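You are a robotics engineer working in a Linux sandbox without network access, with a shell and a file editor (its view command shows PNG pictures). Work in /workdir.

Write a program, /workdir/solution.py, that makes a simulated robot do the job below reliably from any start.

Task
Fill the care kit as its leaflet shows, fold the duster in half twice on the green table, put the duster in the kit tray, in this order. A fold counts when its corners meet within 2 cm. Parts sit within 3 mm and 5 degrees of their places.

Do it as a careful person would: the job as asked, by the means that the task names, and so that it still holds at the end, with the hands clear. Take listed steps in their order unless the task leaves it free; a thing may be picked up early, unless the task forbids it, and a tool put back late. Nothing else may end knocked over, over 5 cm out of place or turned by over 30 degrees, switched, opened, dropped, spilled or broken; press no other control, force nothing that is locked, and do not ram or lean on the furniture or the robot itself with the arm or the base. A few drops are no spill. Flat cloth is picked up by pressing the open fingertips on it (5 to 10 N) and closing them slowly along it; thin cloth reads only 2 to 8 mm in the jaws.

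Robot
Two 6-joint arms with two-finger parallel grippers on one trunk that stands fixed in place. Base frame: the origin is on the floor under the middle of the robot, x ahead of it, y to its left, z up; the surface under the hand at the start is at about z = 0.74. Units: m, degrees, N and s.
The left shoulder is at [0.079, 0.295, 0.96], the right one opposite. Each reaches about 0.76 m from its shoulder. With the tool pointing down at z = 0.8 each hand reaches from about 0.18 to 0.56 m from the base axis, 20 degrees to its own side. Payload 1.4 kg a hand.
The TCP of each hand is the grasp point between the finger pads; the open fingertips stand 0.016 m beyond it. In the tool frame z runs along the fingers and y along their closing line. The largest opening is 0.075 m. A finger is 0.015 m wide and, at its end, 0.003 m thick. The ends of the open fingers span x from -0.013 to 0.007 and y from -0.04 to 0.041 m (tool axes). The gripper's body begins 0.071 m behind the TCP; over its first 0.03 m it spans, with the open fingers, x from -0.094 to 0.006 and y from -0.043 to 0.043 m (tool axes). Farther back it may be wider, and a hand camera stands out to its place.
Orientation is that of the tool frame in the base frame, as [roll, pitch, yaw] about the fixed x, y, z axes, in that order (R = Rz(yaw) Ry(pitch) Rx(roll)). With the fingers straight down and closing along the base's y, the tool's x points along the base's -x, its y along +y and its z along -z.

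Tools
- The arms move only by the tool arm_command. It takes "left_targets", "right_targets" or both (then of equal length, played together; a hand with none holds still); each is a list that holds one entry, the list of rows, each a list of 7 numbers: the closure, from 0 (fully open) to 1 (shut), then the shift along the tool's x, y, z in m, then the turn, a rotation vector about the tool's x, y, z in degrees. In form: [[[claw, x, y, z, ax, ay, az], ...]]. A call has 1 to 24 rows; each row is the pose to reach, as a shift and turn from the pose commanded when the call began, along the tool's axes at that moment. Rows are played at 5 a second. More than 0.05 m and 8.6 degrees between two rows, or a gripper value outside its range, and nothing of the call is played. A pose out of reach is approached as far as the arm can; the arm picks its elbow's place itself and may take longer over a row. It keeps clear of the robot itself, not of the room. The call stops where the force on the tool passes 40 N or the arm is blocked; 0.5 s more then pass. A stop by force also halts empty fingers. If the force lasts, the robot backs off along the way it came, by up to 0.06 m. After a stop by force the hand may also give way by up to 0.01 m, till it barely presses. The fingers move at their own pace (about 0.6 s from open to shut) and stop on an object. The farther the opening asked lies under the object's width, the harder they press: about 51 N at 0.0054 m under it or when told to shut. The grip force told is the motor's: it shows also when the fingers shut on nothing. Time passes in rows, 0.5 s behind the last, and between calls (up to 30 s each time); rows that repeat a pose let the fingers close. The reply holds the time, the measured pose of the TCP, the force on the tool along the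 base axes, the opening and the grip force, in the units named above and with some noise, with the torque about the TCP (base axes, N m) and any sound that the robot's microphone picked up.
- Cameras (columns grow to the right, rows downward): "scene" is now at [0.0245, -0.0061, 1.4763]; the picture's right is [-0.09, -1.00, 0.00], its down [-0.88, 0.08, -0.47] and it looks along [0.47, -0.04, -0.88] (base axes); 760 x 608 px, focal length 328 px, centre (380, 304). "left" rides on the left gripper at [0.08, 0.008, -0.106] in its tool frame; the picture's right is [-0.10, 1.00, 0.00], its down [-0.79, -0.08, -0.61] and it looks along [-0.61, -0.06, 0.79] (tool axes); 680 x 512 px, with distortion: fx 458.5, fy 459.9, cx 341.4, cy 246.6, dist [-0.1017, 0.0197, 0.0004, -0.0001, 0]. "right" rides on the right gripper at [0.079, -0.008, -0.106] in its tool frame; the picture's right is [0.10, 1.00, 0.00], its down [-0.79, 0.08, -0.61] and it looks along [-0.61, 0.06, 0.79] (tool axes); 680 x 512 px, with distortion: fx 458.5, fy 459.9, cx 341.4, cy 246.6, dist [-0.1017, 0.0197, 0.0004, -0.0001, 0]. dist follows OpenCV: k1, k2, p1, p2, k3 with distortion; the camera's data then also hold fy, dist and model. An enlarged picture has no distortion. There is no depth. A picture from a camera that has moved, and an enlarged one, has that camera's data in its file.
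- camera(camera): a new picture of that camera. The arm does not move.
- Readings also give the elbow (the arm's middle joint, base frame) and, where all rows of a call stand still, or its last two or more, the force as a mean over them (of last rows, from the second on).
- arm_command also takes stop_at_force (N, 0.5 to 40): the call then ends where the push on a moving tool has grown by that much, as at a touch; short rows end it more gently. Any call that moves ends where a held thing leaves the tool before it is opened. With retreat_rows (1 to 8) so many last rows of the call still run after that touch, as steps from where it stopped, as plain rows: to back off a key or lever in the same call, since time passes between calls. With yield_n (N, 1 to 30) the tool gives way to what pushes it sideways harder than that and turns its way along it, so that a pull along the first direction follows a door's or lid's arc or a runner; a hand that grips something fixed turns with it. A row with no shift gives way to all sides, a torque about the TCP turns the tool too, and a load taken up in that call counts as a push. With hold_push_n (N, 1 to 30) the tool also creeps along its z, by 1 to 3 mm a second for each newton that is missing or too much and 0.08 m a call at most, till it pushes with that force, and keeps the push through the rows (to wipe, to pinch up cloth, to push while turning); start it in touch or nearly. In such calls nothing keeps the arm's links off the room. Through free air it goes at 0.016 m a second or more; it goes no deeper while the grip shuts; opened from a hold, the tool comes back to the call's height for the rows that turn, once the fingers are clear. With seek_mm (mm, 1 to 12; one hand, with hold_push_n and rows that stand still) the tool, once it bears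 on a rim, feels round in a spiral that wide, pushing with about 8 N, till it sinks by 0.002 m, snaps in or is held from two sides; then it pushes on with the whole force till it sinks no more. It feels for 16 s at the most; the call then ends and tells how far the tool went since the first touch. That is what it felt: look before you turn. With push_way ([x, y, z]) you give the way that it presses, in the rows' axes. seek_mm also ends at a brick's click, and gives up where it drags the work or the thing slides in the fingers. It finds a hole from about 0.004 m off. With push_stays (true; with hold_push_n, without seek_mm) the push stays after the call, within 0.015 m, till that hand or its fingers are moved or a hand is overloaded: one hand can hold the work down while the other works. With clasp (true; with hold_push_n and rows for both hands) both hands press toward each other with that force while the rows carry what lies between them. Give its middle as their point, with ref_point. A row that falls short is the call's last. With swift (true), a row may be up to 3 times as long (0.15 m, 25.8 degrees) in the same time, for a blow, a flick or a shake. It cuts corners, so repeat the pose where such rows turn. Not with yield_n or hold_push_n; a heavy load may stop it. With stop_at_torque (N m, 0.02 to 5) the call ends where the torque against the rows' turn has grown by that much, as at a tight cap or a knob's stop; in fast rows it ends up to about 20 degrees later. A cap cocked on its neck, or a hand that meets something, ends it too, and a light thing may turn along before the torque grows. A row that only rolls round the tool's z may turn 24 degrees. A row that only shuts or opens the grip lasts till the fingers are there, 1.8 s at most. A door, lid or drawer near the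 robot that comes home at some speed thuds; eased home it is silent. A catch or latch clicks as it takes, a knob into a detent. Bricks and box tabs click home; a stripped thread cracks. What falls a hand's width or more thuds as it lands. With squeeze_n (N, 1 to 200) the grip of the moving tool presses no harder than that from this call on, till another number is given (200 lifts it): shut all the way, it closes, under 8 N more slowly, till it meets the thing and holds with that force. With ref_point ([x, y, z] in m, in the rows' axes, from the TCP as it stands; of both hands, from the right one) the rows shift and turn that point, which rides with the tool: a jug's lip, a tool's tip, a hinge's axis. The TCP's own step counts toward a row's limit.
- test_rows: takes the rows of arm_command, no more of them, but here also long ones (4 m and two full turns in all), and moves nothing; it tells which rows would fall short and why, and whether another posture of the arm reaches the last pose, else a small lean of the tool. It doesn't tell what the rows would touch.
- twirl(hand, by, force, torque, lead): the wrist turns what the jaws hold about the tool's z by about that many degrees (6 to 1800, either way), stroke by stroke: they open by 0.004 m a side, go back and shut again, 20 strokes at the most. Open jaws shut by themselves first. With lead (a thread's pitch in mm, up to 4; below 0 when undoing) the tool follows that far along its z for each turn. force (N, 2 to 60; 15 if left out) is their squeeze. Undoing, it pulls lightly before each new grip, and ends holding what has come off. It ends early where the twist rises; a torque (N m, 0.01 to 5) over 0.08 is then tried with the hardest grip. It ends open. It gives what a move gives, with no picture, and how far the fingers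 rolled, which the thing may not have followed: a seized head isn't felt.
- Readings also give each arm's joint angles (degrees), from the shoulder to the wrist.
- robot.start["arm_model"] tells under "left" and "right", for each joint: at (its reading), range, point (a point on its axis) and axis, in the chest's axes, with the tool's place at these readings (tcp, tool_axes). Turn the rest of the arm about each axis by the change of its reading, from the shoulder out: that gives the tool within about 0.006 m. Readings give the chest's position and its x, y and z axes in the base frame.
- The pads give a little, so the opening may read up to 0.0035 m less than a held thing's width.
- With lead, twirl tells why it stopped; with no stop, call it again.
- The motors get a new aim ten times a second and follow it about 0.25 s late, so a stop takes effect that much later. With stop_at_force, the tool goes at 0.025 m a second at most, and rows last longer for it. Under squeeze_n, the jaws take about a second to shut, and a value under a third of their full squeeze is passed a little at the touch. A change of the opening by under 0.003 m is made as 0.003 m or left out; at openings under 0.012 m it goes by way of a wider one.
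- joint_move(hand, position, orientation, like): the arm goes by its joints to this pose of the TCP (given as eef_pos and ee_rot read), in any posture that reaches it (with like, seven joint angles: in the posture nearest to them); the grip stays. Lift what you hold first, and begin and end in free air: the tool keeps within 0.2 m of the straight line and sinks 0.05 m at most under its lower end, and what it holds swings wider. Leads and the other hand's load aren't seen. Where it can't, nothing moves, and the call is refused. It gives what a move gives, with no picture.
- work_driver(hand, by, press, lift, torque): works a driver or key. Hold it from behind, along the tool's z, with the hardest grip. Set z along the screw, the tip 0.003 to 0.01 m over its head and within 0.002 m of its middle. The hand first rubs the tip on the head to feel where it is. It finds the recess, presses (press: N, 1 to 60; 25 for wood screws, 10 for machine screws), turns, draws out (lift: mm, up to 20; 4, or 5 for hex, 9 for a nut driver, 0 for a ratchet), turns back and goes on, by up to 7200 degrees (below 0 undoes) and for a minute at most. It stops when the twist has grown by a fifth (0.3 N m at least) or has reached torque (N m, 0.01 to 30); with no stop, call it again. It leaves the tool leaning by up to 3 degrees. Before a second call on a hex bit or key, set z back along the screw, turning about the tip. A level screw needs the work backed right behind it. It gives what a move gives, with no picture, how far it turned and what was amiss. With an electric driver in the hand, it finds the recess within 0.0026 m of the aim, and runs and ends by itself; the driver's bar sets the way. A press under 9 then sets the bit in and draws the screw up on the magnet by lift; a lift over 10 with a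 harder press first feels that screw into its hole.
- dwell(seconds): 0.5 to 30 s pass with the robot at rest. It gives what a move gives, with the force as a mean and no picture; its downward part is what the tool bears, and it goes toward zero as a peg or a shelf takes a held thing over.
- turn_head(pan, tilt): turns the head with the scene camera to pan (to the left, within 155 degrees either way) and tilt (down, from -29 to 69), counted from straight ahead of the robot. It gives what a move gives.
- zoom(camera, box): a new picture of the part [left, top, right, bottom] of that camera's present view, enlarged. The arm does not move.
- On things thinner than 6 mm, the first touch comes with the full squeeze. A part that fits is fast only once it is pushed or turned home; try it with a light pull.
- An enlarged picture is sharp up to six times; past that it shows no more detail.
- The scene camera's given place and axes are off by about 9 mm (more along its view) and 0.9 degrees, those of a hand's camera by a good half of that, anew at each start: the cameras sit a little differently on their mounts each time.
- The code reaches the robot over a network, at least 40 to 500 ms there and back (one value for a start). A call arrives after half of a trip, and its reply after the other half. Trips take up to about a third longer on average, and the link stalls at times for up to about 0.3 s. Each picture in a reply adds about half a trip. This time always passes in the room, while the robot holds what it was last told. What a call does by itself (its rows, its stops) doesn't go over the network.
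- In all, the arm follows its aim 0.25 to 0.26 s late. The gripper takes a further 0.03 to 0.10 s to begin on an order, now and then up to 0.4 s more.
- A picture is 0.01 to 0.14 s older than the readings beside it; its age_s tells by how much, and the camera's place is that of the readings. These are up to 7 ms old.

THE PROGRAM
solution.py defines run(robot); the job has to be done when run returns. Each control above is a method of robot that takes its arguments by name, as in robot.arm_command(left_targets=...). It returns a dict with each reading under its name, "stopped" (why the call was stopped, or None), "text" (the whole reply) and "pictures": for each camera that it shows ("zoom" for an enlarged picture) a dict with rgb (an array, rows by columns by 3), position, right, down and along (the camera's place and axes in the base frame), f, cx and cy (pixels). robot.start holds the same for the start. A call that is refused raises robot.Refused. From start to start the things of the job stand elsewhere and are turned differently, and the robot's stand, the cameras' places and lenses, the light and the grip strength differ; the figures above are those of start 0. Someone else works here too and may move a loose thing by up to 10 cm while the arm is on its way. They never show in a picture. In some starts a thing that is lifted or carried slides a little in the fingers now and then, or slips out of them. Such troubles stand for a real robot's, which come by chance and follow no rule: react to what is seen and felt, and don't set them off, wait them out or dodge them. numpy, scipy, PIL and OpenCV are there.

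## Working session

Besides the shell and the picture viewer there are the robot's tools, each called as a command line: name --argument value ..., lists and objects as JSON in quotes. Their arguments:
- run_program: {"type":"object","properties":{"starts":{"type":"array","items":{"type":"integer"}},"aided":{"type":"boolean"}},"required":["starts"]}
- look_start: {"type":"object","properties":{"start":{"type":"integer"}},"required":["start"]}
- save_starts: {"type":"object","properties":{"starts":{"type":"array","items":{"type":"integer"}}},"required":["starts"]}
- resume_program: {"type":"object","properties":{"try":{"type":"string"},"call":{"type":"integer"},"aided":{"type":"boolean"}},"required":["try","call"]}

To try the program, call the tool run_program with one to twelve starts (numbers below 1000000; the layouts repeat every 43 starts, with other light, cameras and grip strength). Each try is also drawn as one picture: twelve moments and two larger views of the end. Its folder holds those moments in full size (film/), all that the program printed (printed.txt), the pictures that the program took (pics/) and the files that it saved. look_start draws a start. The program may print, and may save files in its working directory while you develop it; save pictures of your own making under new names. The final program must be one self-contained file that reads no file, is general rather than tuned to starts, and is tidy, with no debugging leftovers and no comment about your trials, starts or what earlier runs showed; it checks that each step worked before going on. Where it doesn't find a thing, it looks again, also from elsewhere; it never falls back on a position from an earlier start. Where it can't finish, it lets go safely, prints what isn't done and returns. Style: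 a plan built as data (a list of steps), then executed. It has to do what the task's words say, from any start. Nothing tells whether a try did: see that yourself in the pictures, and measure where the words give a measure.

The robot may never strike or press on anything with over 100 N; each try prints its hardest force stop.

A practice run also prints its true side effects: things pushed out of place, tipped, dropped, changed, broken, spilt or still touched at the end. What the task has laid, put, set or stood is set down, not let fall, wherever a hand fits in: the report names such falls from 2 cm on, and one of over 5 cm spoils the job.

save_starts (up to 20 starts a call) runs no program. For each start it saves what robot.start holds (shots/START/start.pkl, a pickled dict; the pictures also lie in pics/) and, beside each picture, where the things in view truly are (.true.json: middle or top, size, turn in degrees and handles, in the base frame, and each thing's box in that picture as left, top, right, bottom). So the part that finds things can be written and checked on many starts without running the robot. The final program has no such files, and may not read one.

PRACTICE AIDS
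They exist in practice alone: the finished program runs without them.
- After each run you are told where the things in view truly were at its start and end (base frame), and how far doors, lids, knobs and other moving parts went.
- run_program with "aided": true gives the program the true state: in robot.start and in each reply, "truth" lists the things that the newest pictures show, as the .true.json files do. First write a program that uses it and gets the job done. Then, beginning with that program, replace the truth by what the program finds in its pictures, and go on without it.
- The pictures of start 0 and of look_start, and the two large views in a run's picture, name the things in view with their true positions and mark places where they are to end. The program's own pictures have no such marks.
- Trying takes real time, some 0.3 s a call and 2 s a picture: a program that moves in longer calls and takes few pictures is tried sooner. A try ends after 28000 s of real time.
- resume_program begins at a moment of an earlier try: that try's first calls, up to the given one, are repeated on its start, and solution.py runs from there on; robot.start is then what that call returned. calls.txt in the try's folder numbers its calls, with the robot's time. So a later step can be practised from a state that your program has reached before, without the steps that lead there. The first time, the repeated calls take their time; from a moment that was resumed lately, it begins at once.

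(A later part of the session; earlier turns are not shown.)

```bash
cd /workdir && cat src/d_things.py src/e_arm.py
```

```text
# ---------------------------------------------------------------- table and duster

TABLE_SIZE = np.array([0.616, 0.897])
TABLE_TONE = np.array([-0.12, -0.12])
DUSTER_SIDE = 0.323
DUSTER_Z = TABLE_Z + 0.001


def colour_cast(view):
    """The camera's colour cast, judged by the green table top."""
    pixels = np.stack(np.meshgrid(*(np.arange(0, n, 4) for n in view.size)), -1)
    level, red, blue = view.tones[::4, ::4].transpose(2, 0, 1)
    spot = view.on_plane(pixels, TABLE_Z)
    table = ((np.abs(spot[..., 0] - 0.53) < 0.3) & (np.abs(spot[..., 1]) < 0.55) & (level > 4.2)
             & (np.abs(red + blue + 0.26) < 0.09) & (np.abs(red - blue - 0.03) < 0.25))
    if table.sum() < 50:
        return np.zeros(2)
    return np.array([np.median(red[table]), np.median(blue[table])]) - TABLE_TONE


def greenness(view):
    """About 1 on the green table, lit or in shadow, and 0 on everything else."""
    red, blue = view.tones[..., 1], view.tones[..., 2]
    return np.clip((-red - blue - 0.09) / 0.1, 0, 1) * np.clip((0.22 - red + blue) / 0.1, 0, 1)


def yellowness(view):
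    """About 1 on the yellow duster and 0 on the table, the tray and the robot."""
    red, blue = view.tones[..., 1], view.tones[..., 2]
    return np.clip((-blue - 0.27) / 0.14, 0, 1) * np.clip((-red - blue - 0.27) / 0.1, 0, 1)


def table_corners(place):
    signs = np.array([[-1, 1], [-1, -1], [1, -1], [1, 1]])
    corners = np.c_[signs * TABLE_SIZE / 2, np.zeros(4)] @ about_z(np.degrees(place[2])).T
    return corners + (place[0], place[1], TABLE_Z)


def table_edges(place, near_side=True):
    c = table_corners(place)
    return joined([segment(c[i], c[(i + 1) % 4], 80) for i in range(0 if near_side else 1, 4)])


def find_table(view):
    """The table's middle and turn, roughly, or None."""
    cell, best = 0.005, (0.25, None)
    inner, outer = (np.round((TABLE_SIZE + grown) / cell / 2).astype(int) * 2 for grown in (0.0, 0.06))
    band = np.pad(np.pad(np.zeros(inner - 12), 6, constant_values=1), 6, constant_values=-1).astype(np.float32)
    grid = np.stack(np.meshgrid(np.arange(-0.1, 1.3, cell), np.arange(-0.9, 0.9, cell), [TABLE_Z], indexing="ij"), -1)[:, :, 0]
    for turn in range(-20, 21, 2):
        spots = grid @ about_z(turn).T
        score = cv2.matchTemplate(sample(greenness(view), view.project(spots))[..., 0], band, cv2.TM_CCORR)
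        score /= (band > 0).sum()
        if score.max() > best[0]:
            row, column = np.array(np.unravel_index(score.argmax(), score.shape)) + outer // 2
            best = score.max(), np.r_[spots[row, column, :2], np.radians(turn)]
    return best[1]


def fit_table(wide, close, place):
    """Lays the table's rim on its pictures. Returns the table's place and the scene camera's mounting error.

    The robot's stand may hide the near side, so that side counts only at the end, and only where it agrees.
    """
    mean = np.r_[np.zeros(6), place]
    sigma = np.r_[0.005, 0.005, 0.009, [0.009] * 3, 0.1, 0.1, 0.1]
    x, green = mean, {id(view): greenness(view) for view in [wide] + close}
    for views, reach, near_side in (([wide], 9, False), ([wide], 4, False), (close, 6, False), (close, 3, False),
                                    (close, 5, True), (close, 3, True)):
        points, tangents = table_edges(x[6:], near_side)
        seen = []
        for view in views:
            edges = find_edges(view.nudged(x), points, tangents, reach, green[id(view)] * 100)
            sides = edges.pixels[:, None] + edges.normals[:, None] * np.array([-7, -4, 4, 7])[:, None]
            across = sample(green[id(view)], sides)[..., 0] if len(sides) else np.zeros((0, 4))
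            clean = (across[:, :2].min(1) > 0.7) & (across[:, 2:].max(1) < 0.4)
            seen.append((view, Edges(*(part[clean] for part in edges))))

        def residuals(x):
            points = table_edges(x[6:], near_side)[0]
            return np.concatenate([misfit(view.nudged(x), points, edges) for view, edges in seen])

        x = solve(residuals, x, mean, sigma, reach / 3)[0]
    return x[6:], x[:6], int((np.abs(residuals(x)) < 1).sum())


def duster_rim(view, z=DUSTER_Z):
    """The duster's outline on the table, anticlockwise with a point every 4 mm, or None."""
    mask = cv2.morphologyEx((yellowness(view) > 0.5).astype(np.uint8), cv2.MORPH_OPEN, np.ones((3, 3)))
    pixels = border(mask)
    if len(pixels) < 100:
        return None
    points = ndimage.gaussian_filter1d(view.on_plane(pixels, z), 2, axis=0, mode="wrap")
    way = np.r_[0, np.cumsum(norm(np.diff(points, axis=0)))]
    points = np.stack([np.interp(np.arange(0, way[-1], 0.004), way, c) for c in points.T], 1)
    tangents = unit(np.roll(points, -1, 0) - np.roll(points, 1, 0))
    edges = find_edges(view, points, tangents, 3)
    points[edges.index] = view.on_plane(edges.pixels, z)
    return points, tangents



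def duster_corners(rim):
    """The four corners on an outline: near left, near right, far right, far left."""
    points = rim[0]
    turn = (cv2.minAreaRect((points[:, :2] * 1000).astype(np.float32))[2] + 45) % 90 - 45
    corners = []
    for way in (135, 225, 315, 45):
        tip = (points @ about_z(turn + way)[:, 0]).argmax()
        sides = [points[(tip + sign * np.arange(2, 7)) % len(points), :2] for sign in (-1, 1)]
        normals = np.array([np.linalg.svd(side - side.mean(0))[2][1] for side in sides])
        offsets = [normal @ (side.mean(0) - points[tip, :2]) for normal, side in zip(normals, sides)]
        step = np.linalg.lstsq(normals, offsets, rcond=0.3)[0]
        corners.append(points[tip] + np.r_[step, 0.0] * (norm(step) < 0.006))
    return np.array(corners)


def fingertip_pixels(view, expected):
    """Where the two dark fingertips end in a picture that has the duster behind them, or None."""
    level, tips = view.smooth.max(2), []
    for column, row in expected.astype(int):
        left, top = max(column - 110, 0), max(row - 110, 0)
        window = level[top:row + 130, left:column + 110]
        dark, light = np.percentile(window, 3), np.median(window[:40])
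        rows, columns = np.nonzero(largest_patch(window < (2 * dark + light) / 3))
        if light < 1.7 * dark or len(rows) < 500 or rows.min() < 5:
            return None
        tips.append([left + columns[rows <= rows.min() + 4].mean(), top + rows.min() - 1.0])
    return np.array(tips)


def contrast(view):
    """The picture as colour more than brightness, so that shadows count for little."""
    return view.tones * np.float32([25, 150, 150])


def fit_edges(view, prior, edges, free, least=40):
    """The nudge that lays known edges on a picture and its covariance, or None if too few of them match."""
    colours = contrast(view)
    wander = view.focal[0] * np.sqrt(np.trace(prior[3:, 3:]) + np.trace(prior[:3, :3]) / 0.3 ** 2)
    x = np.zeros(6)
    if wander > 15:
        shift = best_shift(view, *edges, min(3 * wander, 90), colours, free)
        x[3:5] = shift[::-1] * (1, -1) / view.focal
    for reach in [r for r in (20, 13, 9) if r < 2 * wander] + [6, 4, 3]:
        found = find_edges(view.nudged(x), *edges, reach, colours if reach > 4 else None, free)
        x, spread = solve(lambda x: misfit(view.nudged(x), edges[0], found), x, np.zeros(6), prior, reach / 3)
    matching = (np.abs(misfit(view.nudged(x), edges[0], found)) < 1.2).sum()
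    if matching < max(least, 0.6 * len(found.index)):
        return None
    return x, np.linalg.inv((np.linalg.inv(spread) + 7 * np.linalg.inv(prior)) / 8)


# ---------------------------------------------------------------- the arms

WIDEST = 0.075
WRIST = np.array([-0.044, 0.0, -0.1663])
UPPER_ARM, FOREARM, WRIST_LINK, SHOULDER_OUT = 0.264, 0.2522, 0.074, 0.02
FINGERTIP = np.array([0.003, 0.0, 0.016])
TIP_CORNERS = np.array([[0.005, -0.0392, 0.016], [0.005, 0.0392, 0.016]])
# A finger's sections from its tip back: z, thickness, and x of its two edges.
FINGER = np.array([[0.016, 0.0035, -0.003, 0.006], [0.011, 0.0045, -0.008, 0.006],
                   [-0.010, 0.0085, -0.022, 0.006], [-0.054, 0.025, -0.052, 0.006], [-0.071, 0.027, -0.066, 0.006]])

# What the readings leave out, and how large each part of it may be.
JOINTS, SAG, BASE_SHIFT, BASE_TURN, LINKS, MOUNT = (slice(a, b) for a, b in
                                                    ((0, 6), (6, 9), (9, 12), (12, 15), (15, 18), (18, 24)))
BIAS_SPREAD = np.r_[0.012, 0.025, 0.025, 0.045, 0.035, 0.035, 0.035, 0.06, 0.1,
                    0.014, 0.01, 0.005, 0.007, 0.014, 0.007, [0.002] * 3, [0.004] * 3, [0.007] * 3]
PLAY = np.diag(np.r_[[0.0006] * 3, [0.002] * 3] ** 2)


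def finger_points(opening, side):
    """Points all over one finger, in the tool frame."""
    z = np.r_[np.arange(0.016, -0.02, -0.004), np.arange(-0.02, -0.072, -0.0085)]
    thick, back, front = (np.interp(-z, -FINGER[:, 0], column) for column in FINGER.T[1:])
    return np.vstack([np.c_[back + (front - back) * a, side * (opening / 2 + thick * b), z]
                      for a in np.linspace(0, 1, 6) for b in (0, 1)])


def box_points(low, high, pitch=0.012):
    return np.stack(np.meshgrid(*(np.linspace(a, b, 2 + int((b - a) / pitch)) for a, b in zip(low, high))), -1).reshape(-1, 3)


class Arm:
    """One arm. Its readings are some degrees off, so it learns their bias from what its camera sees."""

    def __init__(self, name, start):
        self.name, self.side = name, 1 if name == "left" else -1
        self.base = np.array([0.06, 0.3 * self.side, 0.96])
        self.bias, self.doubt = np.zeros(len(BIAS_SPREAD)), np.diag(BIAS_SPREAD ** 2)
        self.opening = WIDEST
        self.update(start)

    def update(self, reply):
        angles = reply[self.name + "_ee_rot"]
        self.reading = Pose(np.array(reply[self.name + "_eef_pos"], float),
                            Rotation.from_euler("xyz", angles, degrees=True).as_matrix())
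        self.width = reply[self.name + "_gripper_width"]
        self.force = np.array(reply[self.name + "_ft_force"], float)

    def skeleton(self, reading):
        """Shoulder, elbow, the two wrist joints, and the axis that the arm bends about."""
        wrist = reading.outward(WRIST)
        ahead = unit(flat(wrist - self.base))
        across = np.cross(UP, ahead)
        pitch = wrist - WRIST_LINK * unit(reading.axes[:, 2] - across * (reading.axes[:, 2] @ across))
        shoulder = self.base + SHOULDER_OUT * ahead
        span, line = norm(pitch - shoulder), unit(pitch - shoulder)
        along = (span ** 2 + UPPER_ARM ** 2 - FOREARM ** 2) / (2 * span)
        elbow = shoulder + line * along + np.cross(line, across) * np.sqrt(max(UPPER_ARM ** 2 - along ** 2, 0.0))
        return shoulder, elbow, pitch, wrist, across

    def true(self, reading, bias=None):
        """Where the tool is when it reads so."""
        bias = self.bias if bias is None else bias
        *chain, across = self.skeleton(reading)
        links = unit(np.diff(chain, axis=0))
        axes = UP, across, across, across, np.cross(across, links[2]), reading.axes[:, 2]
        weight = reading.outward([-0.03, 0.0, -0.11])
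        turns = bias[JOINTS].copy()
        turns[1:4] += bias[SAG] * ((weight - chain[:3]) @ np.cross(across, UP))
        pose = reading.shifted(bias[LINKS] @ links)
        for point, axis, turn in reversed(list(zip([self.base, *chain, chain[3]], axes, turns))):
            pose = pose.turned_about(point, turned(axis * turn))
        return pose.turned_about(self.base, turned(bias[BASE_TURN])).shifted(bias[BASE_SHIFT])

    def aim(self, pose):
        """What the tool has to read to be at a pose."""
        reading = pose
        for _ in range(3):
            got = self.true(reading)
            reading = Pose(reading.at + pose.at - got.at, pose.axes @ got.axes.T @ reading.axes)
        return reading

    @property
    def pose(self):
        return self.true(self.reading)

    def leeway(self, pose):
        """How far a pose is inside the arm's limits, a degree of a joint counting as 2 mm. Below 0 it is outside."""
        reading = self.aim(pose)
        shoulder, elbow, pitch, wrist, across = self.skeleton(reading)
        link, forearm, span = unit(wrist - pitch), unit(pitch - elbow), norm(pitch - shoulder)
        bend = np.degrees(np.arctan2(np.cross(forearm, link) @ across, forearm @ link))
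        roll = np.degrees(np.arccos(np.clip(reading.axes[:, 0] @ np.cross(across, link), -1, 1)))
        return min(UPPER_ARM + FOREARM - span, span - 0.13, norm(flat(wrist - self.base)) - 0.09,
                   0.002 * (88 - abs(bend - 13.8)), 0.002 * (118 - roll))

    def reaches(self, pose, spare=0.01):
        return self.leeway(pose) > spare

    def drawn_in(self, pose):
        """The pose, moved toward the arm's base as far as its reach requires."""
        inward = unit(flat(self.base - pose.at))
        nearer = (pose.shifted(inward * way) for way in np.arange(0, 0.2, 0.004))
        return next((p for p in nearer if self.reaches(p)), pose)

    def heading_to(self, point):
        return bearing(point - self.base)

    def camera(self, view, bias):
        """Where the camera was that took a picture at the present reading."""
        tool = self.true(self.reading, bias)
        axes = tool.axes @ turned(bias[MOUNT][3:]) @ self.reading.axes.T @ view.axes
        return Pose(tool.outward(self.reading.inward(view.eye) + bias[MOUNT][:3]), axes)

    def free_of_hand(self, view):
        """1 where the picture shows the room, 0 where it may show the hand itself."""
        free, pose = np.ones(view.size[::-1], np.float32), self.pose
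        shapes = [finger_points(self.width, side) for side in (-1, 1)]
        for shape in shapes + [box_points((-0.09, -0.068, -0.085), (0.008, 0.068, -0.062))]:
            hull = cv2.convexHull(np.round(view.project(pose.outward(shape))).astype(np.int32))
            cv2.fillConvexPoly(free, hull, 0.0)
            cv2.polylines(free, [hull], True, 0.0, int(6 * view.pixels_per_mm(pose.at)))
        return free

    def learn_tips(self, view, pixels):
        """Takes in where the corners of the open fingertips appear in a picture."""
        def residuals(bias):
            corners = self.true(self.reading, bias).outward(TIP_CORNERS)
            return (view.placed(*self.camera(view, bias)).project(corners) - pixels).ravel()

        for scale in (40.0, 8.0):
            bias = solve(residuals, self.bias, self.bias, self.doubt, scale, 8)[0]
        self.bias, self.doubt = solve(residuals, bias, self.bias, self.doubt, 1.5)

    def learn(self, view, fit):
        """Takes in a picture of known things and returns it in its true place, or None if they don't match.

        `fit` gets the picture where it should be and the covariance of that; it returns a nudge and its covariance.
        """
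        expected = self.camera(view, self.bias)
        slope = slopes(lambda bias: expected.gap(self.camera(view, bias)), self.bias, np.eye(len(self.bias)) * 0.01) / 0.01
        prior = slope @ self.doubt @ slope.T + PLAY
        view = view.placed(*expected)
        found = fit(view, prior)
        if found is None or found[0] @ np.linalg.solve(prior, found[0]) > 60:
            return None
        gain = self.doubt @ slope.T @ np.linalg.inv(prior)
        self.bias = self.bias + gain @ found[0]
        self.doubt = self.doubt - gain @ (prior - found[1]) @ gain.T
        return view.nudged(found[0])


# ---------------------------------------------------------------- moving and looking

ROWS_A_CALL = 24
TRAVEL_Z = 0.88


def row_count(start, end, step, degrees):
    gap = start.gap(end)
    return int(max(norm(gap[:3]) / step, np.degrees(norm(gap[3:])) / degrees)) + 1


class Trouble(Exception):
    """Something that the job needs has not worked."""


class Body:
    """The robot's controls, in true poses."""

    def __init__(self, robot):
        self.robot = robot
        self.left, self.right = self.arms = Arm("left", robot.start), Arm("right", robot.start)
        self.stopped = None

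    def call(self, control, **arguments):
        reply = getattr(self.robot, control)(**arguments)
        for arm in self.arms:
            arm.update(reply)
        self.stopped = reply["stopped"]
        return reply["text"]

    def picture(self, camera, box=None):
        if box is None:
            return self.robot.camera(camera=camera)["pictures"][camera]
        return self.robot.zoom(camera=camera, box=[int(v) for v in box])["pictures"]["zoom"]

    def play(self, rows, limp=False, **options):
        """Plays, for each arm, rows of (reading, opening). Returns whether they ran to their end.

        A limp load may seem to leave the jaws while it shifts in them; then the rows go on.
        """
        while any(rows.values()):
            limits = (0.1, 18) if options.get("swift") else (0.045, 8)
            lead_in = max(row_count(arm.reading, steps[0][0], *limits) for arm, steps in rows.items())
            targets = {}
            for arm, steps in rows.items():
                steps[:1] = [(arm.reading.toward(steps[0][0], (i + 1) / lead_in), steps[0][1]) for i in range(lead_in)]
                gaps = [(arm.reading.gap(reading), opening) for reading, opening in steps[:ROWS_A_CALL]]
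                targets[arm.name + "_targets"] = [[[float(1 - opening / WIDEST), *gap[:3].tolist(), *np.degrees(gap[3:]).tolist()]
                                                   for gap, opening in gaps]]
            last = re.search(r"stopped in row (\d+)", self.call("arm_command", **targets, **options))
            played = max(int(last[1]), 1) if last else ROWS_A_CALL
            for arm, steps in rows.items():
                arm.opening = steps[:played][-1][1]
                del steps[:played]
            if self.stopped and not (limp and "left the tool" in self.stopped):
                return False
        return True

    def rows_through(self, paths, step, degrees=6.5, before=None):
        """Rows that take each arm through its poses in straight lines, the arms in step with each other."""
        rows = before or {arm: [] for arm in paths}
        for poses in zip(*paths.values()):
            legs = {arm: (rows[arm][-1][0] if rows[arm] else arm.reading, arm.aim(pose)) for arm, pose in zip(paths, poses)}
            count = max(row_count(a, b, step, degrees) for a, b in legs.values())
            for arm, (a, b) in legs.items():
                rows[arm] += [(a.toward(b, (i + 1) / count), arm.opening) for i in range(count)]
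        return rows

    def move(self, paths, step=0.03, **options):
        return self.play(self.rows_through(paths, step), **options)

    def settle(self, poses, within=0.001, tries=3):
        """Corrects what the soft joints have left of a move."""
        for _ in range(tries):
            gaps = {arm: arm.pose.gap(pose) for arm, pose in poses.items()}
            off = {arm: [poses[arm]] for arm, gap in gaps.items() if norm(gap[:3]) + 0.06 * norm(gap[3:]) > within}
            if not off or not self.move(off, step=0.01):
                return

    def grip(self, arms, opening, rows=1, **options):
        steps = {arm: [(arm.reading, w) for w in np.linspace(arm.opening, opening, rows + 1)[1:]] for arm in arms}
        return self.play(steps, **options)

    def travel(self, arm, pose, height=TRAVEL_Z):
        """Goes up, over everything on the table, and down to a pose. The wrist never rolls round by its back."""
        start, end = arm.pose.raised_to(height), pose.raised_to(height)
        ring = min(0.25, *(norm(flat(p.at - arm.base)) for p in (start, end)))
        swings = [arm.heading_to(p.at) for p in (start, end)]
        rolls = [(bearing(np.cross(p.axes[:, 1], UP)) - swing + 180) % 360 - 180 for p, swing in zip((start, end), swings)]
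        upright = [Pose(p.at, about_z(-swing - roll) @ p.axes) for p, swing, roll in zip((start, end), swings, rolls)]
        path = []
        for share in np.linspace(0, 1, 5):
            at, axes = upright[0].toward(upright[1], share)
            at = at + unit(flat(at - arm.base)) * max(0.0, ring - norm(flat(at - arm.base)))
            path.append(arm.drawn_in(Pose(at, about_z(arm.heading_to(at) + np.interp(share, (0, 1), rolls)) @ axes)))
        rows = self.rows_through({arm: path[:1] * 2}, 0.04)
        rows = self.rows_through({arm: path[1:] + path[-1:]}, 0.08, 15, rows)
        if not self.play(self.rows_through({arm: [pose]}, 0.03, before=rows), swift=True):
            raise Trouble(f"the {arm.name} arm was stopped on its way: {self.stopped}")

    def park(self, arm):
        """Takes an arm aside, out of the head's view of the table."""
        pose = Pose(arm.base + (0.07, 0.26 * arm.side, 0.02), attitude(75 * arm.side, 0))
        if norm(arm.pose.at - pose.at) > 0.05:
            self.travel(arm, pose)


def leaning(arm, tool_point, at, turn=0.0, least=0, most=56):
    """The least leaning pose within reach that brings a point of the tool to a place, or None."""
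    for lean in range(least, most + 1, 2):
        pose = placing(tool_point, at, attitude(arm.heading_to(at) + turn, lean))
        if arm.reaches(pose):
            return pose
    return None
```

```bash
cd /workdir && cat src/g_cell.py dev/devx.py dev/ya.py
```

```text
# ---------------------------------------------------------------- the workplace

HEAD_TILT = 54
# Where each hand looks at the duster from: ahead and outward of its middle, height, turn and lean.
SIGHTS = ((-0.10, 0.04, 0.97, 0, 0), (-0.03, 0.0, 0.93, 35, 10), (-0.14, 0.10, 0.89, 0, 28), (0.03, 0.10, 0.90, -30, 20),
          (0.08, 0.03, 0.88, 0, 30), (-0.06, -0.10, 0.88, 0, 14), (-0.10, 0.02, 0.88, -35, 4))


class Cell(Body):
    """The robot with what it knows of its table."""

    def __init__(self, robot):
        super().__init__(robot)
        self.head = self.table = self.rim = None
        self.mount, self.casts = np.zeros(6), {}

    def from_head(self, at=None, half_width=0.28):
        """A picture from the head, whole or enlarged about a point."""
        box = None
        if at is not None:
            half = np.array([1.0, 0.8]) * half_width * 1000 * self.head.pixels_per_mm(at)
            middle = np.clip(self.head.project(at), half, self.head.size - half)
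            box = np.r_[middle - half, middle + half]
        return View(self.picture("scene", box), self.casts["scene"]).nudged(self.mount)

    def from_hand(self, arm, box=None):
        """A picture from a hand, in the place that its readings give."""
        return View(self.picture(arm.name, box), self.casts.get(arm.name, (0.0, 0.0)))

    def survey_table(self):
        for arm in self.arms:
            self.park(arm)
        for pan, tilt in ((0, HEAD_TILT), (0, HEAD_TILT + 8), (10, HEAD_TILT), (-10, HEAD_TILT)):
            self.call("turn_head", pan=pan, tilt=tilt)
            picture = self.picture("scene")
            self.casts["scene"] = colour_cast(View(picture))
            self.head, self.mount = View(picture, self.casts["scene"]), np.zeros(6)
            place = find_table(self.head)
            if place is None:
                continue
            close = [self.from_head(at_height(place, TABLE_Z) + (x, y, 0)) for x in (-0.16, 0.16) for y in (0.25, -0.25)]
            self.table, self.mount, matching = fit_table(self.head, close, place)
            if matching > 120:
                self.head = self.head.nudged(self.mount)
                return
        raise Trouble("the green table was not found")

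    def survey_duster(self):
        rim = duster_rim(self.from_head())
        if rim is None:
            raise Trouble("the duster was not found")
        self.rim = duster_rim(self.from_head(rim[0].mean(0), 0.27))

    def landmarks(self):
        points, tangents = table_edges(self.table)
        open_side = (points[:, 0] < self.table[0]) | (points[:, 1] > self.table[1] + 0.2)
        return joined([self.rim, (points[open_side], tangents[open_side])])

    def sight(self, arm):
        """A picture from a hand, from which its arm learns where it truly is. None if nothing known is in it."""
        return arm.learn(self.from_hand(arm),
                         lambda view, prior: fit_edges(view, prior, self.landmarks(), arm.free_of_hand(view)))

    def find_fingertips(self, arm):
        middle = self.rim[0].mean(0)
        for height, back in ((0.88, 0.08), (0.91, 0.1), (0.86, 0.04)):
            self.travel(arm, leaning(arm, np.zeros(3), at_height(middle - back * unit(flat(middle - arm.base)), height)))
            view = self.from_hand(arm, (150, 66, 530, 352))
            pixels = fingertip_pixels(view, view.project(arm.reading.outward(TIP_CORNERS)))
            if pixels is not None:
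                return arm.learn_tips(view, pixels)
        raise Trouble(f"the {arm.name} fingertips could not be made out")

    def calibrate(self, arm):
        self.grip([arm], WIDEST)
        self.find_fingertips(arm)
        middle, seen = flat(self.rim[0].mean(0)), 0
        for ahead, outward, height, turn, lean in SIGHTS:
            pose = leaning(arm, np.zeros(3), middle + (ahead, outward * arm.side, height), turn * arm.side, lean)
            if pose is not None:
                self.travel(arm, pose)
                seen += self.sight(arm) is not None
        self.park(arm)
        if seen < 4:
            raise Trouble(f"the {arm.name} hand's camera did not recognise the table")


import pickle, time
np.set_printoptions(precision=3,suppress=True,linewidth=170)
LAY={0: [0.423, 0.032, 0.535, -0.02], 1: [0.499, -0.004, 0.585, -0.07], 2: [0.413, 0.119, 0.535, 0.08], 3: [0.499, 0.02, 0.585, -0.02], 4: [0.439, 0.134, 0.535, 0.08], 5: [0.474, 0.029, 0.585, -0.02], 6: [0.479, 0.073, 0.585, 0.03], 7: [0.445, -0.034, 0.535, -0.07], 8: [0.434, 0.024, 0.535, -0.02], 9: [0.51, 0.149, 0.585, 0.08], 10: [0.489, 0.084, 0.585, 0.03], 11: [0.488, -0.079, 0.585, -0.12], 12: [0.475, -0.006, 0.585, -0.07], 13: [0.467, 0.133, 0.585, 0.08], 14: [0.537, 0.109, 0.635, 0.03], 15: [0.488, 0.064, 0.585, 0.03], 16: [0.4, 0.08, 0.485, 0.03], 17: [0.524, 0.063, 0.635, 0.03], 18: [0.504, 0.03, 0.585, -0.02], 19: [0.426, -0.011, 0.535, -0.07], 20: [0.42, 0.011, 0.535, -0.02], 21: [0.408, 0.133, 0.535, 0.08], 22: [0.378, 0.077, 0.485, 0.03], 23: [0.506, -0.032, 0.585, -0.07], 24: [0.457, 0.019, 0.585, -0.02], 25: [0.465, 0.018, 0.585, -0.02], 26: [0.427, -0.013, 0.535, -0.07], 27: [0.459, -0.087, 0.585, -0.12], 28: [0.435, 0.049, 0.535, -0.02], 29: [0.549, 0.019, 0.635, -0.02], 30: [0.452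, 0.068, 0.535, 0.03], 31: [0.47, -0.03, 0.585, -0.07], 32: [0.539, 0.084, 0.635, 0.03], 33: [0.536, -0.031, 0.635, -0.07], 34: [0.5, 0.069, 0.585, 0.03], 35: [0.533, 0.014, 0.635, -0.02], 36: [0.497, 0.062, 0.585, 0.03], 37: [0.484, 0.116, 0.585, 0.03], 38: [0.487, 0.066, 0.585, 0.03], 39: [0.503, 0.123, 0.585, 0.08], 40: [0.422, -0.031, 0.535, -0.07], 41: [0.469, 0.074, 0.585, 0.03], 42: [0.528, 0.115, 0.635, 0.08]}
def layout(robot):
    T=robot.start['truth']; k=[t for t in T if t['name']=='duster'][0]['centre'][:2]+[t for t in T if t['name']=='green table'][0]['top'][:2]
    return min(LAY,key=lambda s:norm(np.subtract(LAY[s],k)))
def to_map(c,P):
    t=c.true_table; return (np.array(P,float)-[t[0],t[1],0])@about_z(np.degrees(c.table[2])).T+[c.table[0],c.table[1],0]
def setup(robot,arms=(0,1)):
    c=Cell(robot); c.true_table=[t for t in robot.start['truth'] if t['name']=='green table'][0]['top']
    c.survey_table(); c.survey_duster()
    for i in arms: c.calibrate(c.arms[i])
    return c
def shot(c,at,w=0.25):
    half=np.array([1,.8])*w*1000*c.head.pixels_per_mm(at); m=c.head.project(at)
    return c.robot.zoom(camera='scene',box=[int(v) for v in np.r_[m-half,m+half]])['truth']
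def cloth(c,tag,at=None,w=.25):
    T=shot(c,c.rim[0].mean(0) if at is None else at,w); t=[t for t in T if t['name']=='duster'][0]; C=to_map(c,t['own_corners'])
    open('tags.txt','a').write(f"{tag.replace(' ','_')} {c.robot.pics}\n")
    print(tag,(C*1e3-[0,0,740]).round().astype(int).tolist(),'top',t['top_z'],'open',t['lies_open']); return C
def mm(v): return (np.asarray(v)*1e3).round(1).tolist()
import builtins, traceback
_log=open('log.txt','w')
def print(*a): builtins.print(*a,file=_log,flush=True)
class Proxy:
    def __init__(s,r): s.r=r; s.start=r.start; s.Refused=r.Refused; s.f=open('replies.txt','w'); s.n=0; s.pics=0
    def __getattr__(s,name):
        def call(**k):
            r=getattr(s.r,name)(**k); s.n+=1; s.pics+=name in('camera','zoom')
            s.f.write(f"#{s.n} {name} { {a:(len(b[0]) if 'targets' in a else b) for a,b in k.items()} }\n")
            if name not in('camera','zoom'): s.f.write(r['text']+'\n')
            s.f.flush(); return r
        return call
def run(robot):
    t0=time.time()
    try: experiment(Proxy(robot))
    except Exception: print(traceback.format_exc()[-600:])
    print('real',round(time.time()-t0))
def dump(c,name):
    c.call('dwell',seconds=.5); print('DUMP',name,c.robot.n)
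    slim=lambda v:{k:x for k,x in v.__dict__.items() if k not in('rgb','smooth','tones')}
    pickle.dump(dict(arms=[(a.bias,a.doubt,a.opening) for a in c.arms],head=slim(c.head),rest={k:v for k,v in c.__dict__.items() if k not in('robot','left','right','arms','head')}),open(name+'.pkl','wb'))
def restore(robot,path):
    S=pickle.load(open(path,'rb')); c=Cell(robot); c.__dict__.update(S['rest']); c.head=object.__new__(View); c.head.__dict__.update(S['head'])
    for a,(b,d,o) in zip(c.arms,S['arms']): a.bias,a.doubt,a.opening=b,d,o
    return c
def next_job():
    import json; Q=json.load(open('/workdir/dev/queue.json')); json.dump(Q[1:],open('/workdir/dev/queue.json','w')); print('JOB',Q[0]); return Q[0]
def cached(robot,s,run='033',name='fold2'):
    c=restore(robot,f'/workdir/runs/{run}_start{s}/{name}.pkl'); c.left.opening=c.right.opening=WIDEST
    c.park(c.left); c.park(c.right); c.call('turn_head',pan=0,tilt=HEAD_TILT); return c
import os
TIP=np.array([.005,0,.016]); XX=np.array([1.,0,0]); Y=np.array([0,1.,0])
def dirv(b): return about_z(b)[:,0]
def spread(C): return mm(max(norm(p-q) for p in C for q in C))
def ready(robot):
    s=layout(robot); path=f'/workdir/dev/cal/{s}.pkl'
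    if os.path.exists(path):
        c=restore(robot,path); c.left.opening=c.right.opening=WIDEST; c.park(c.left); c.park(c.right); c.call('turn_head',pan=0,tilt=HEAD_TILT)
        c.rim=(np.array([[*LAY[s][:2],.74]]),None)
    else:
        c=setup(robot); dump(c,path[:-4])
    c.x0=c.table[0]-.308; return c,s
def pairs(tag,C): print(' ',tag,'SPREAD',spread(C),'far T-B',mm(C[2]-C[1])[:2],'held T-B',mm(C[3]-C[0])[:2],'held-far',mm((C[0]+C[3]-C[1]-C[2])/2)[:2])
CAM=box_points((.068,-.028,-.137),(.108,.028,-.097),.02); BODY=box_points((-.094,-.066,-.101),(.006,.066,-.071),.02); WR=box_points((-.075,-.035,-.2),(-.01,.035,-.1),.03)
def room(a,p):
    pts=p.outward(np.vstack([CAM,BODY,WR])); return min(a.leeway(p),np.maximum(pts[:,0]-.165,pts[:,2]-.84).min()+.002,pts[:,2].min()-.735)
def facing(c,m,u,half,lean,tilt,spare=.012):
    """u points left; tilt>0: tips point outward."""
    best=None
    for t in sorted(np.arange(tilt-48,tilt+49,3.),key=lambda t:abs(t-tilt)):
        if abs(t)>45: continue
        T=turned(-u*np.radians(t)); P={a:placing(TIP,m+u*half*a.side,T@attitude(bearing(-u*a.side),lean)) for a in c.arms}
        r=min(room(a,p) for a,p in P.items())
        if best is None or r>best[0]: best=r,t,P
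        if r>spare: break
    c.info.append((round(best[1]),round(best[0]*1e3))); return best[2]
def level(c,m,u,half,lean):
    P={}
    for a in c.arms:
        opts=[(l,t,placing(TIP,m+u*half*a.side,attitude(bearing(-u*a.side)+t*a.side,l))) for _,l,t in sorted((l-lean+1.3*abs(t),l,t) for l in range(lean,35,3) for t in range(-20,36,5))]
        l,t,P[a]=next((o for o in opts if room(a,o[2])>.012),None) or max(opts,key=lambda o:room(a,o[2])); c.info.append(('L',l,t))
    return P
def follow(c,W,**k): return c.move({a:[P[a] for P in W] for a in W[0]},limp=True,**k)
def down(c,arms): return np.mean([a.reading.axes.T@-UP for a in arms],0).tolist()
def gather(c,poses,w,force,out=0.,u=Y,step=0.,inward=XX):
    """step: how much higher the finger on the `inward` side stands."""
    arms=list(poses); c.grip(arms,w); tip=lambda x:np.arcsin(step/max(x,.02)); ax=np.cross(inward,UP)
    poses={a:p.turned_about(p.outward(TIP),turned(ax*tip(w))).shifted(UP*step/2) for a,p in poses.items()}
    for a,p in poses.items(): c.travel(a,p.shifted(-p.axes[:,2]*.04),height=.84)
    low={a:p.shifted(UP*.007) for a,p in poses.items()}
    c.move({a:[p] for a,p in low.items()},step=.01); c.settle(low)
    n=min(14,int(w/.0032)); ws=[w]*8+list(np.linspace(w,0,n+1)[1:])+[0]*2
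    c.play({a:[(a.reading.turned_about(a.reading.outward(TIP),turned(ax*(tip(x)-tip(w)))).shifted(u*a.side*out*min(1,i/8)),x) for i,x in enumerate(ws)] for a in arms},limp=True,hold_push_n=force,push_way=down(c,arms))
    print(' shut',[mm(a.pose.outward(TIP)-p.outward(TIP)) for a,p in poses.items()],[a.width for a in arms],c.stopped and c.stopped[:60]); return {a:a.pose.outward(TIP) for a in arms}
def note(c,tag): open('tags.txt','a').write(f"{tag} {c.robot.pics}\n")
def peek(c,a,tag,box=(170,90,510,345)): c.from_hand(a,box); note(c,tag)
def clear(c,arms):
    if len(arms)>1:
        d=unit(flat(c.left.pose.at-c.right.pose.at))
        c.move({a:[a.drawn_in(a.pose.shifted(UP*.03+d*a.side*.03+[0,.05*a.side,0]))] for a in arms})
    for a in sorted(arms,key=lambda a:a.pose.at[0]): c.park(a)
def let_go(c,arms,way,w=.022):
    c.grip(arms,w,4,limp=True)
    c.move({a:[a.drawn_in(a.pose.shifted(-a.pose.axes[:,2]*d+way*e)) for d,e in((.012,.003),(.05,.006))] for a in arms},step=.008,limp=True)
def fold1(c,inset=.025,lean=16,pull=.004,drag=.04,tilt=30,z=.008):
    c.survey_duster(); K=duster_corners(c.rim); C=cloth(c,'start'); c.info=[]
    u=unit(flat(K[0]+K[3]-K[1]-K[2])); M=at_height(K.mean(0),TABLE_Z); half=norm(K[0]+K[3]-K[1]-K[2])/4-inset
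    end=np.array([np.clip(.35,c.x0+.05,c.x0+.13),max(0,c.table[1]+.045),TABLE_Z+z]); top=end+XX*(.17+drag)+UP*(.175-z)
    P=level(c,M,u,half,lean); gather(c,P,.037,6); half+=pull; assert min(a.width for a in c.arms)>.001
    W=[{a:p.shifted(UP*.03) for a,p in P.items()},facing(c,(M+UP*.175)*.7+top*.3,u,half,lean,0),facing(c,top,Y,half,lean,12)]; follow(c,W,step=.02)
    W=[facing(c,m,Y,half,lean,t) for m,t in (((top+end+XX*.02)/2-UP*drag*.2,tilt*.6),(end+XX*.02+UP*.006,tilt),(end,tilt))]; follow(c,W,step=.012)
    print(' plan',c.info); let_go(c,c.arms,-XX); clear(c,c.arms)
    C=cloth(c,'fold1',end+XX*.08); print('GAPS',mm(C[3]-C[0])[:2],mm(C[2]-C[1])[:2])
def rect(c):
    c.survey_duster(); K=duster_corners(c.rim)
    if norm(K[0]-K[1])<norm(K[1]-K[2]): K=np.roll(K,1,0)
    return at_height(K.mean(0),TABLE_Z),unit(flat(K[1]+K[2]-K[0]-K[3])),K
def spin(c,offset=-15,r=.10,force=3,stretch=.002,rows=22,gy=.0):
    M,u,K=rect(c); u=u*np.sign(-u[1]); h=bearing(u); G=np.array([np.clip(.43,c.x0+.18,c.x0+.225),max(0.,c.table[1]+gy),TABLE_Z])
    def at(k): return {a:M+(G-M)*[min(1,1.5*k),np.clip(2*k-1,0,1),0]-a.side*dirv(h*(1-k)+offset)*(r+stretch*k) for a in c.arms}
    def path(k):
        P={}
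        for a,p in at(k).items():
            head=.45*a.heading_to(p)-.55*90*a.side
            P[a]=next((q for q in (placing(TIP,p,attitude(head-(head-a.heading_to(p))*max(0,l-34)/14,l)) for l in range(22,45)) if a.reaches(q,.015)),placing(TIP,p,attitude(a.heading_to(p),44)))
        return P
    P=path(0); c.grip(c.arms,0)
    print(' spinplan',[[(round(a.leeway(p)*1e3),round(np.degrees(np.arccos(-p.axes[2,2])))) for a,p in path(k).items()] for k in(0,.5,1)])
    for a,p in P.items(): c.travel(a,p.shifted(UP*.03),height=.84)
    c.move({a:[p.shifted(UP*.006)] for a,p in P.items()},step=.01); pw=down(c,c.arms)
    c.grip(list(P),0,7,hold_push_n=force,push_way=pw); dz={a:(a.pose.outward(TIP)-P[a].outward(TIP))[2] for a in P}
    W=[path(k) for k in np.linspace(0,1,rows+1)[1:]]; W+=W[-1:]*2
    c.play({a:[(a.aim(w[a].shifted(UP*dz[a])),0) for w in W] for a in P},limp=True,hold_push_n=force,push_way=pw)
    print(' spun',c.stopped,mm(list(dz.values())),[mm(a.pose.outward(TIP)-W[-1][a].outward(TIP)) for a in P])
    c.move({a:[a.pose.shifted(UP*.04)] for a in P},step=.01); clear(c,list(P))
    C=cloth(c,'turned',G); print('GAPS',mm(C[3]-C[0])[:2],mm(C[2]-C[1])[:2],'angle',round(bearing(C[1]+C[2]-C[0]-C[3])),'len',mm(norm(C[1]-C[0]))); return C
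def near_end(c):
    c.survey_duster(); K=duster_corners(c.rim); K=K[np.argsort(K[:,0])]; near=K[:2][np.argsort(K[:2,1])]; far=K[2:][np.argsort(K[2:,1])]
    n=unit(flat(far.mean(0)-near.mean(0))); return at_height(near[0],TABLE_Z),at_height(near[1],TABLE_Z),n,np.cross(UP,n)
def flip(c,C,a0=-.002,w=.039,force=12,ia=.013,ic=.022,lean=28,pull=.003,tilt=-25,grip=.042,zl=.012,zs=.014,wo=.05,static=1,out=.004,side=.005,step=.0015):
    R,Lf=c.right,c.left; Cl,O,n,u=near_end(c); d=a0+w/2; c.info=[]
    ats={R:Cl+n*(d-.002)+u*ic,Lf:O+n*(d-.003)-u*ia}; M=(ats[R]+ats[Lf])/2; half=norm(ats[R]-ats[Lf])/2; v=unit(ats[Lf]-ats[R])
    got=gather(c,level(c,M,v,half,lean),w,force,out,u,step,n); half+=pull; peek(c,Lf,'jaws')
    D=cloth(c,'pinched',M+n*.1,.22); print(' gath',mm((D-C)@n)); M=at_height((got[R]+got[Lf])/2,TABLE_Z); assert min(a.width for a in c.arms)>.001
    F=max(c.x0+.195,.43); B=np.array([F-.178,M[1],TABLE_Z+.17])
    follow(c,[facing(c,M+UP*.025,u,half,lean,5),facing(c,(M+B)/2+UP*.01,u,half,lean,15),facing(c,B,Y,half,lean,15)],step=.015)
    D=cloth(c,'dragged',B+[.18,0,-.17],.18); pairs('dragged',D)
    far=at_height(D[[1,2]].mean(0),TABLE_Z); n=unit(flat(far-B)-Y*(half+side)); u=np.cross(UP,n); E=far-u*(half+side)-n*grip; mid=E-n*.03; print(' F',mm(F),mm(far[:2]),'dir',round(bearing(n)))
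    P=lambda x,z,t:facing(c,E+n*x+UP*z,u,half,lean,t)
    Q=P(0,zl,tilt); t=c.info[-1][0]; follow(c,[P(-.12,.135,5),P(-.075,.075,tilt*.7),P(-.04,.03,tilt),P(-.015,zl+.004,tilt),Q],step=.012); c.settle(Q,.002,1)
    D=cloth(c,'laid',mid,.14); pairs('laid',D); print(' far moved',mm(D[[1,2]].mean(0)-far)[:2]); peek(c,Lf,'h1')
    cl=n*np.cos(np.radians(t))+UP*np.sin(np.radians(t)); sh=-cl*wo/2*static+UP*(abs(cl[2])*wo/2*(1-abs(static)))
    c.play({a:[(a.aim(p.shifted(sh*k)),wo*k) for k in (.15,.3,.5,.75,1,1,1)] for a,p in Q.items()},limp=True); pairs('open',cloth(c,'open',mid,.14)); peek(c,Lf,'h2')
    x=sh@n-wo/2*cl@n
    def low(x,t):
        P(x+wo/2,zs,t); t=c.info.pop()[0]; return P(x+wo/2*np.cos(np.radians(t)),zs+wo/2*abs(np.sin(np.radians(t))),t)
    follow(c,[low(x+.004,0),low(.01,10),low(.04,15)],step=.008); peek(c,Lf,'h3')
    c.move({a:[a.drawn_in(a.pose.shifted(UP*.04))] for a in c.arms},step=.02,limp=True); print(' plan',c.info)
    clear(c,c.arms); C=cloth(c,'fold2',mid,.14); pairs('END',C); print(' far moved',mm(C[[1,2]].mean(0)-far)[:2]); return C
def ends(rim,M,u,band=.022):
    d=rim[0]-M; near=abs(d@np.cross(UP,u))<band; t=d@u
    return t[near&(t<0)].max(),t[near&(t>0)].min()
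def stow(c,C,w=.05,force=10,frac=.55,a0=-.008,tilt=30,step=.005):
    R=c.right; c.survey_duster(); K=duster_corners(c.rim); mid=at_height(K.mean(0),TABLE_Z); e=unit(flat(K[2]-K[1])); u=np.cross(UP,e)
    E=at_height(K[1]+(K[2]-K[1])*frac,TABLE_Z); t0,t1=ends(c.rim,E+u*.08,u); E=E+u*(.08+t0)
    def pose(p,h,t=0):
        Q=[placing(TIP,p,turned(dirv(h)*np.radians(t))@attitude(h,l)) for l in range(0,45,3)]; return next((q for q in Q if R.reaches(q,.015)),Q[-1])
    h=bearing(e); got=gather(c,{R:pose(E+u*(a0+w/2),h)},w,force,step=step,inward=u)[R]; D=cloth(c,'gripped',mid,.14); print(' moved',mm((D-C)@u)); peek(c,R,'edge')
    tray=np.array([c.table[0]-.146,c.table[1]-.266,.745]); L=.13; end=tray+[(frac-.5)*.16,-.065,.010]; H=.766+.175; top=at_height(end+Y*(L+.025),H)
    W=[pose(at_height(got+u*.01,.78),h),pose(at_height(got+u*.06,.85),h),pose(at_height(got+u*.09,H),h),pose(top,0)]
    V=[pose(at_height(top,.745+L+.015),0,5),pose(at_height(end+Y*(L*.5+.012),.745+L*.5),0,tilt*.6),pose(end+Y*.015+UP*.006,0,tilt),pose(end,0,tilt)]
    print(' room',[round(R.leeway(p)*1e3) for p in W+V]); c.move({R:W},step=.012,limp=True); c.call('dwell',seconds=.5); D=cloth(c,'hang',tray+Y*.08+UP*.1,.18); print(' hang',mm(D-D.mean(0)))
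    c.move({R:V},step=.008,limp=True); pairs('put',cloth(c,'put',tray,.16))
    let_go(c,[R],-Y,.03); c.park(R); C=cloth(c,'final',tray,.16); pairs('TRAY',C)
```

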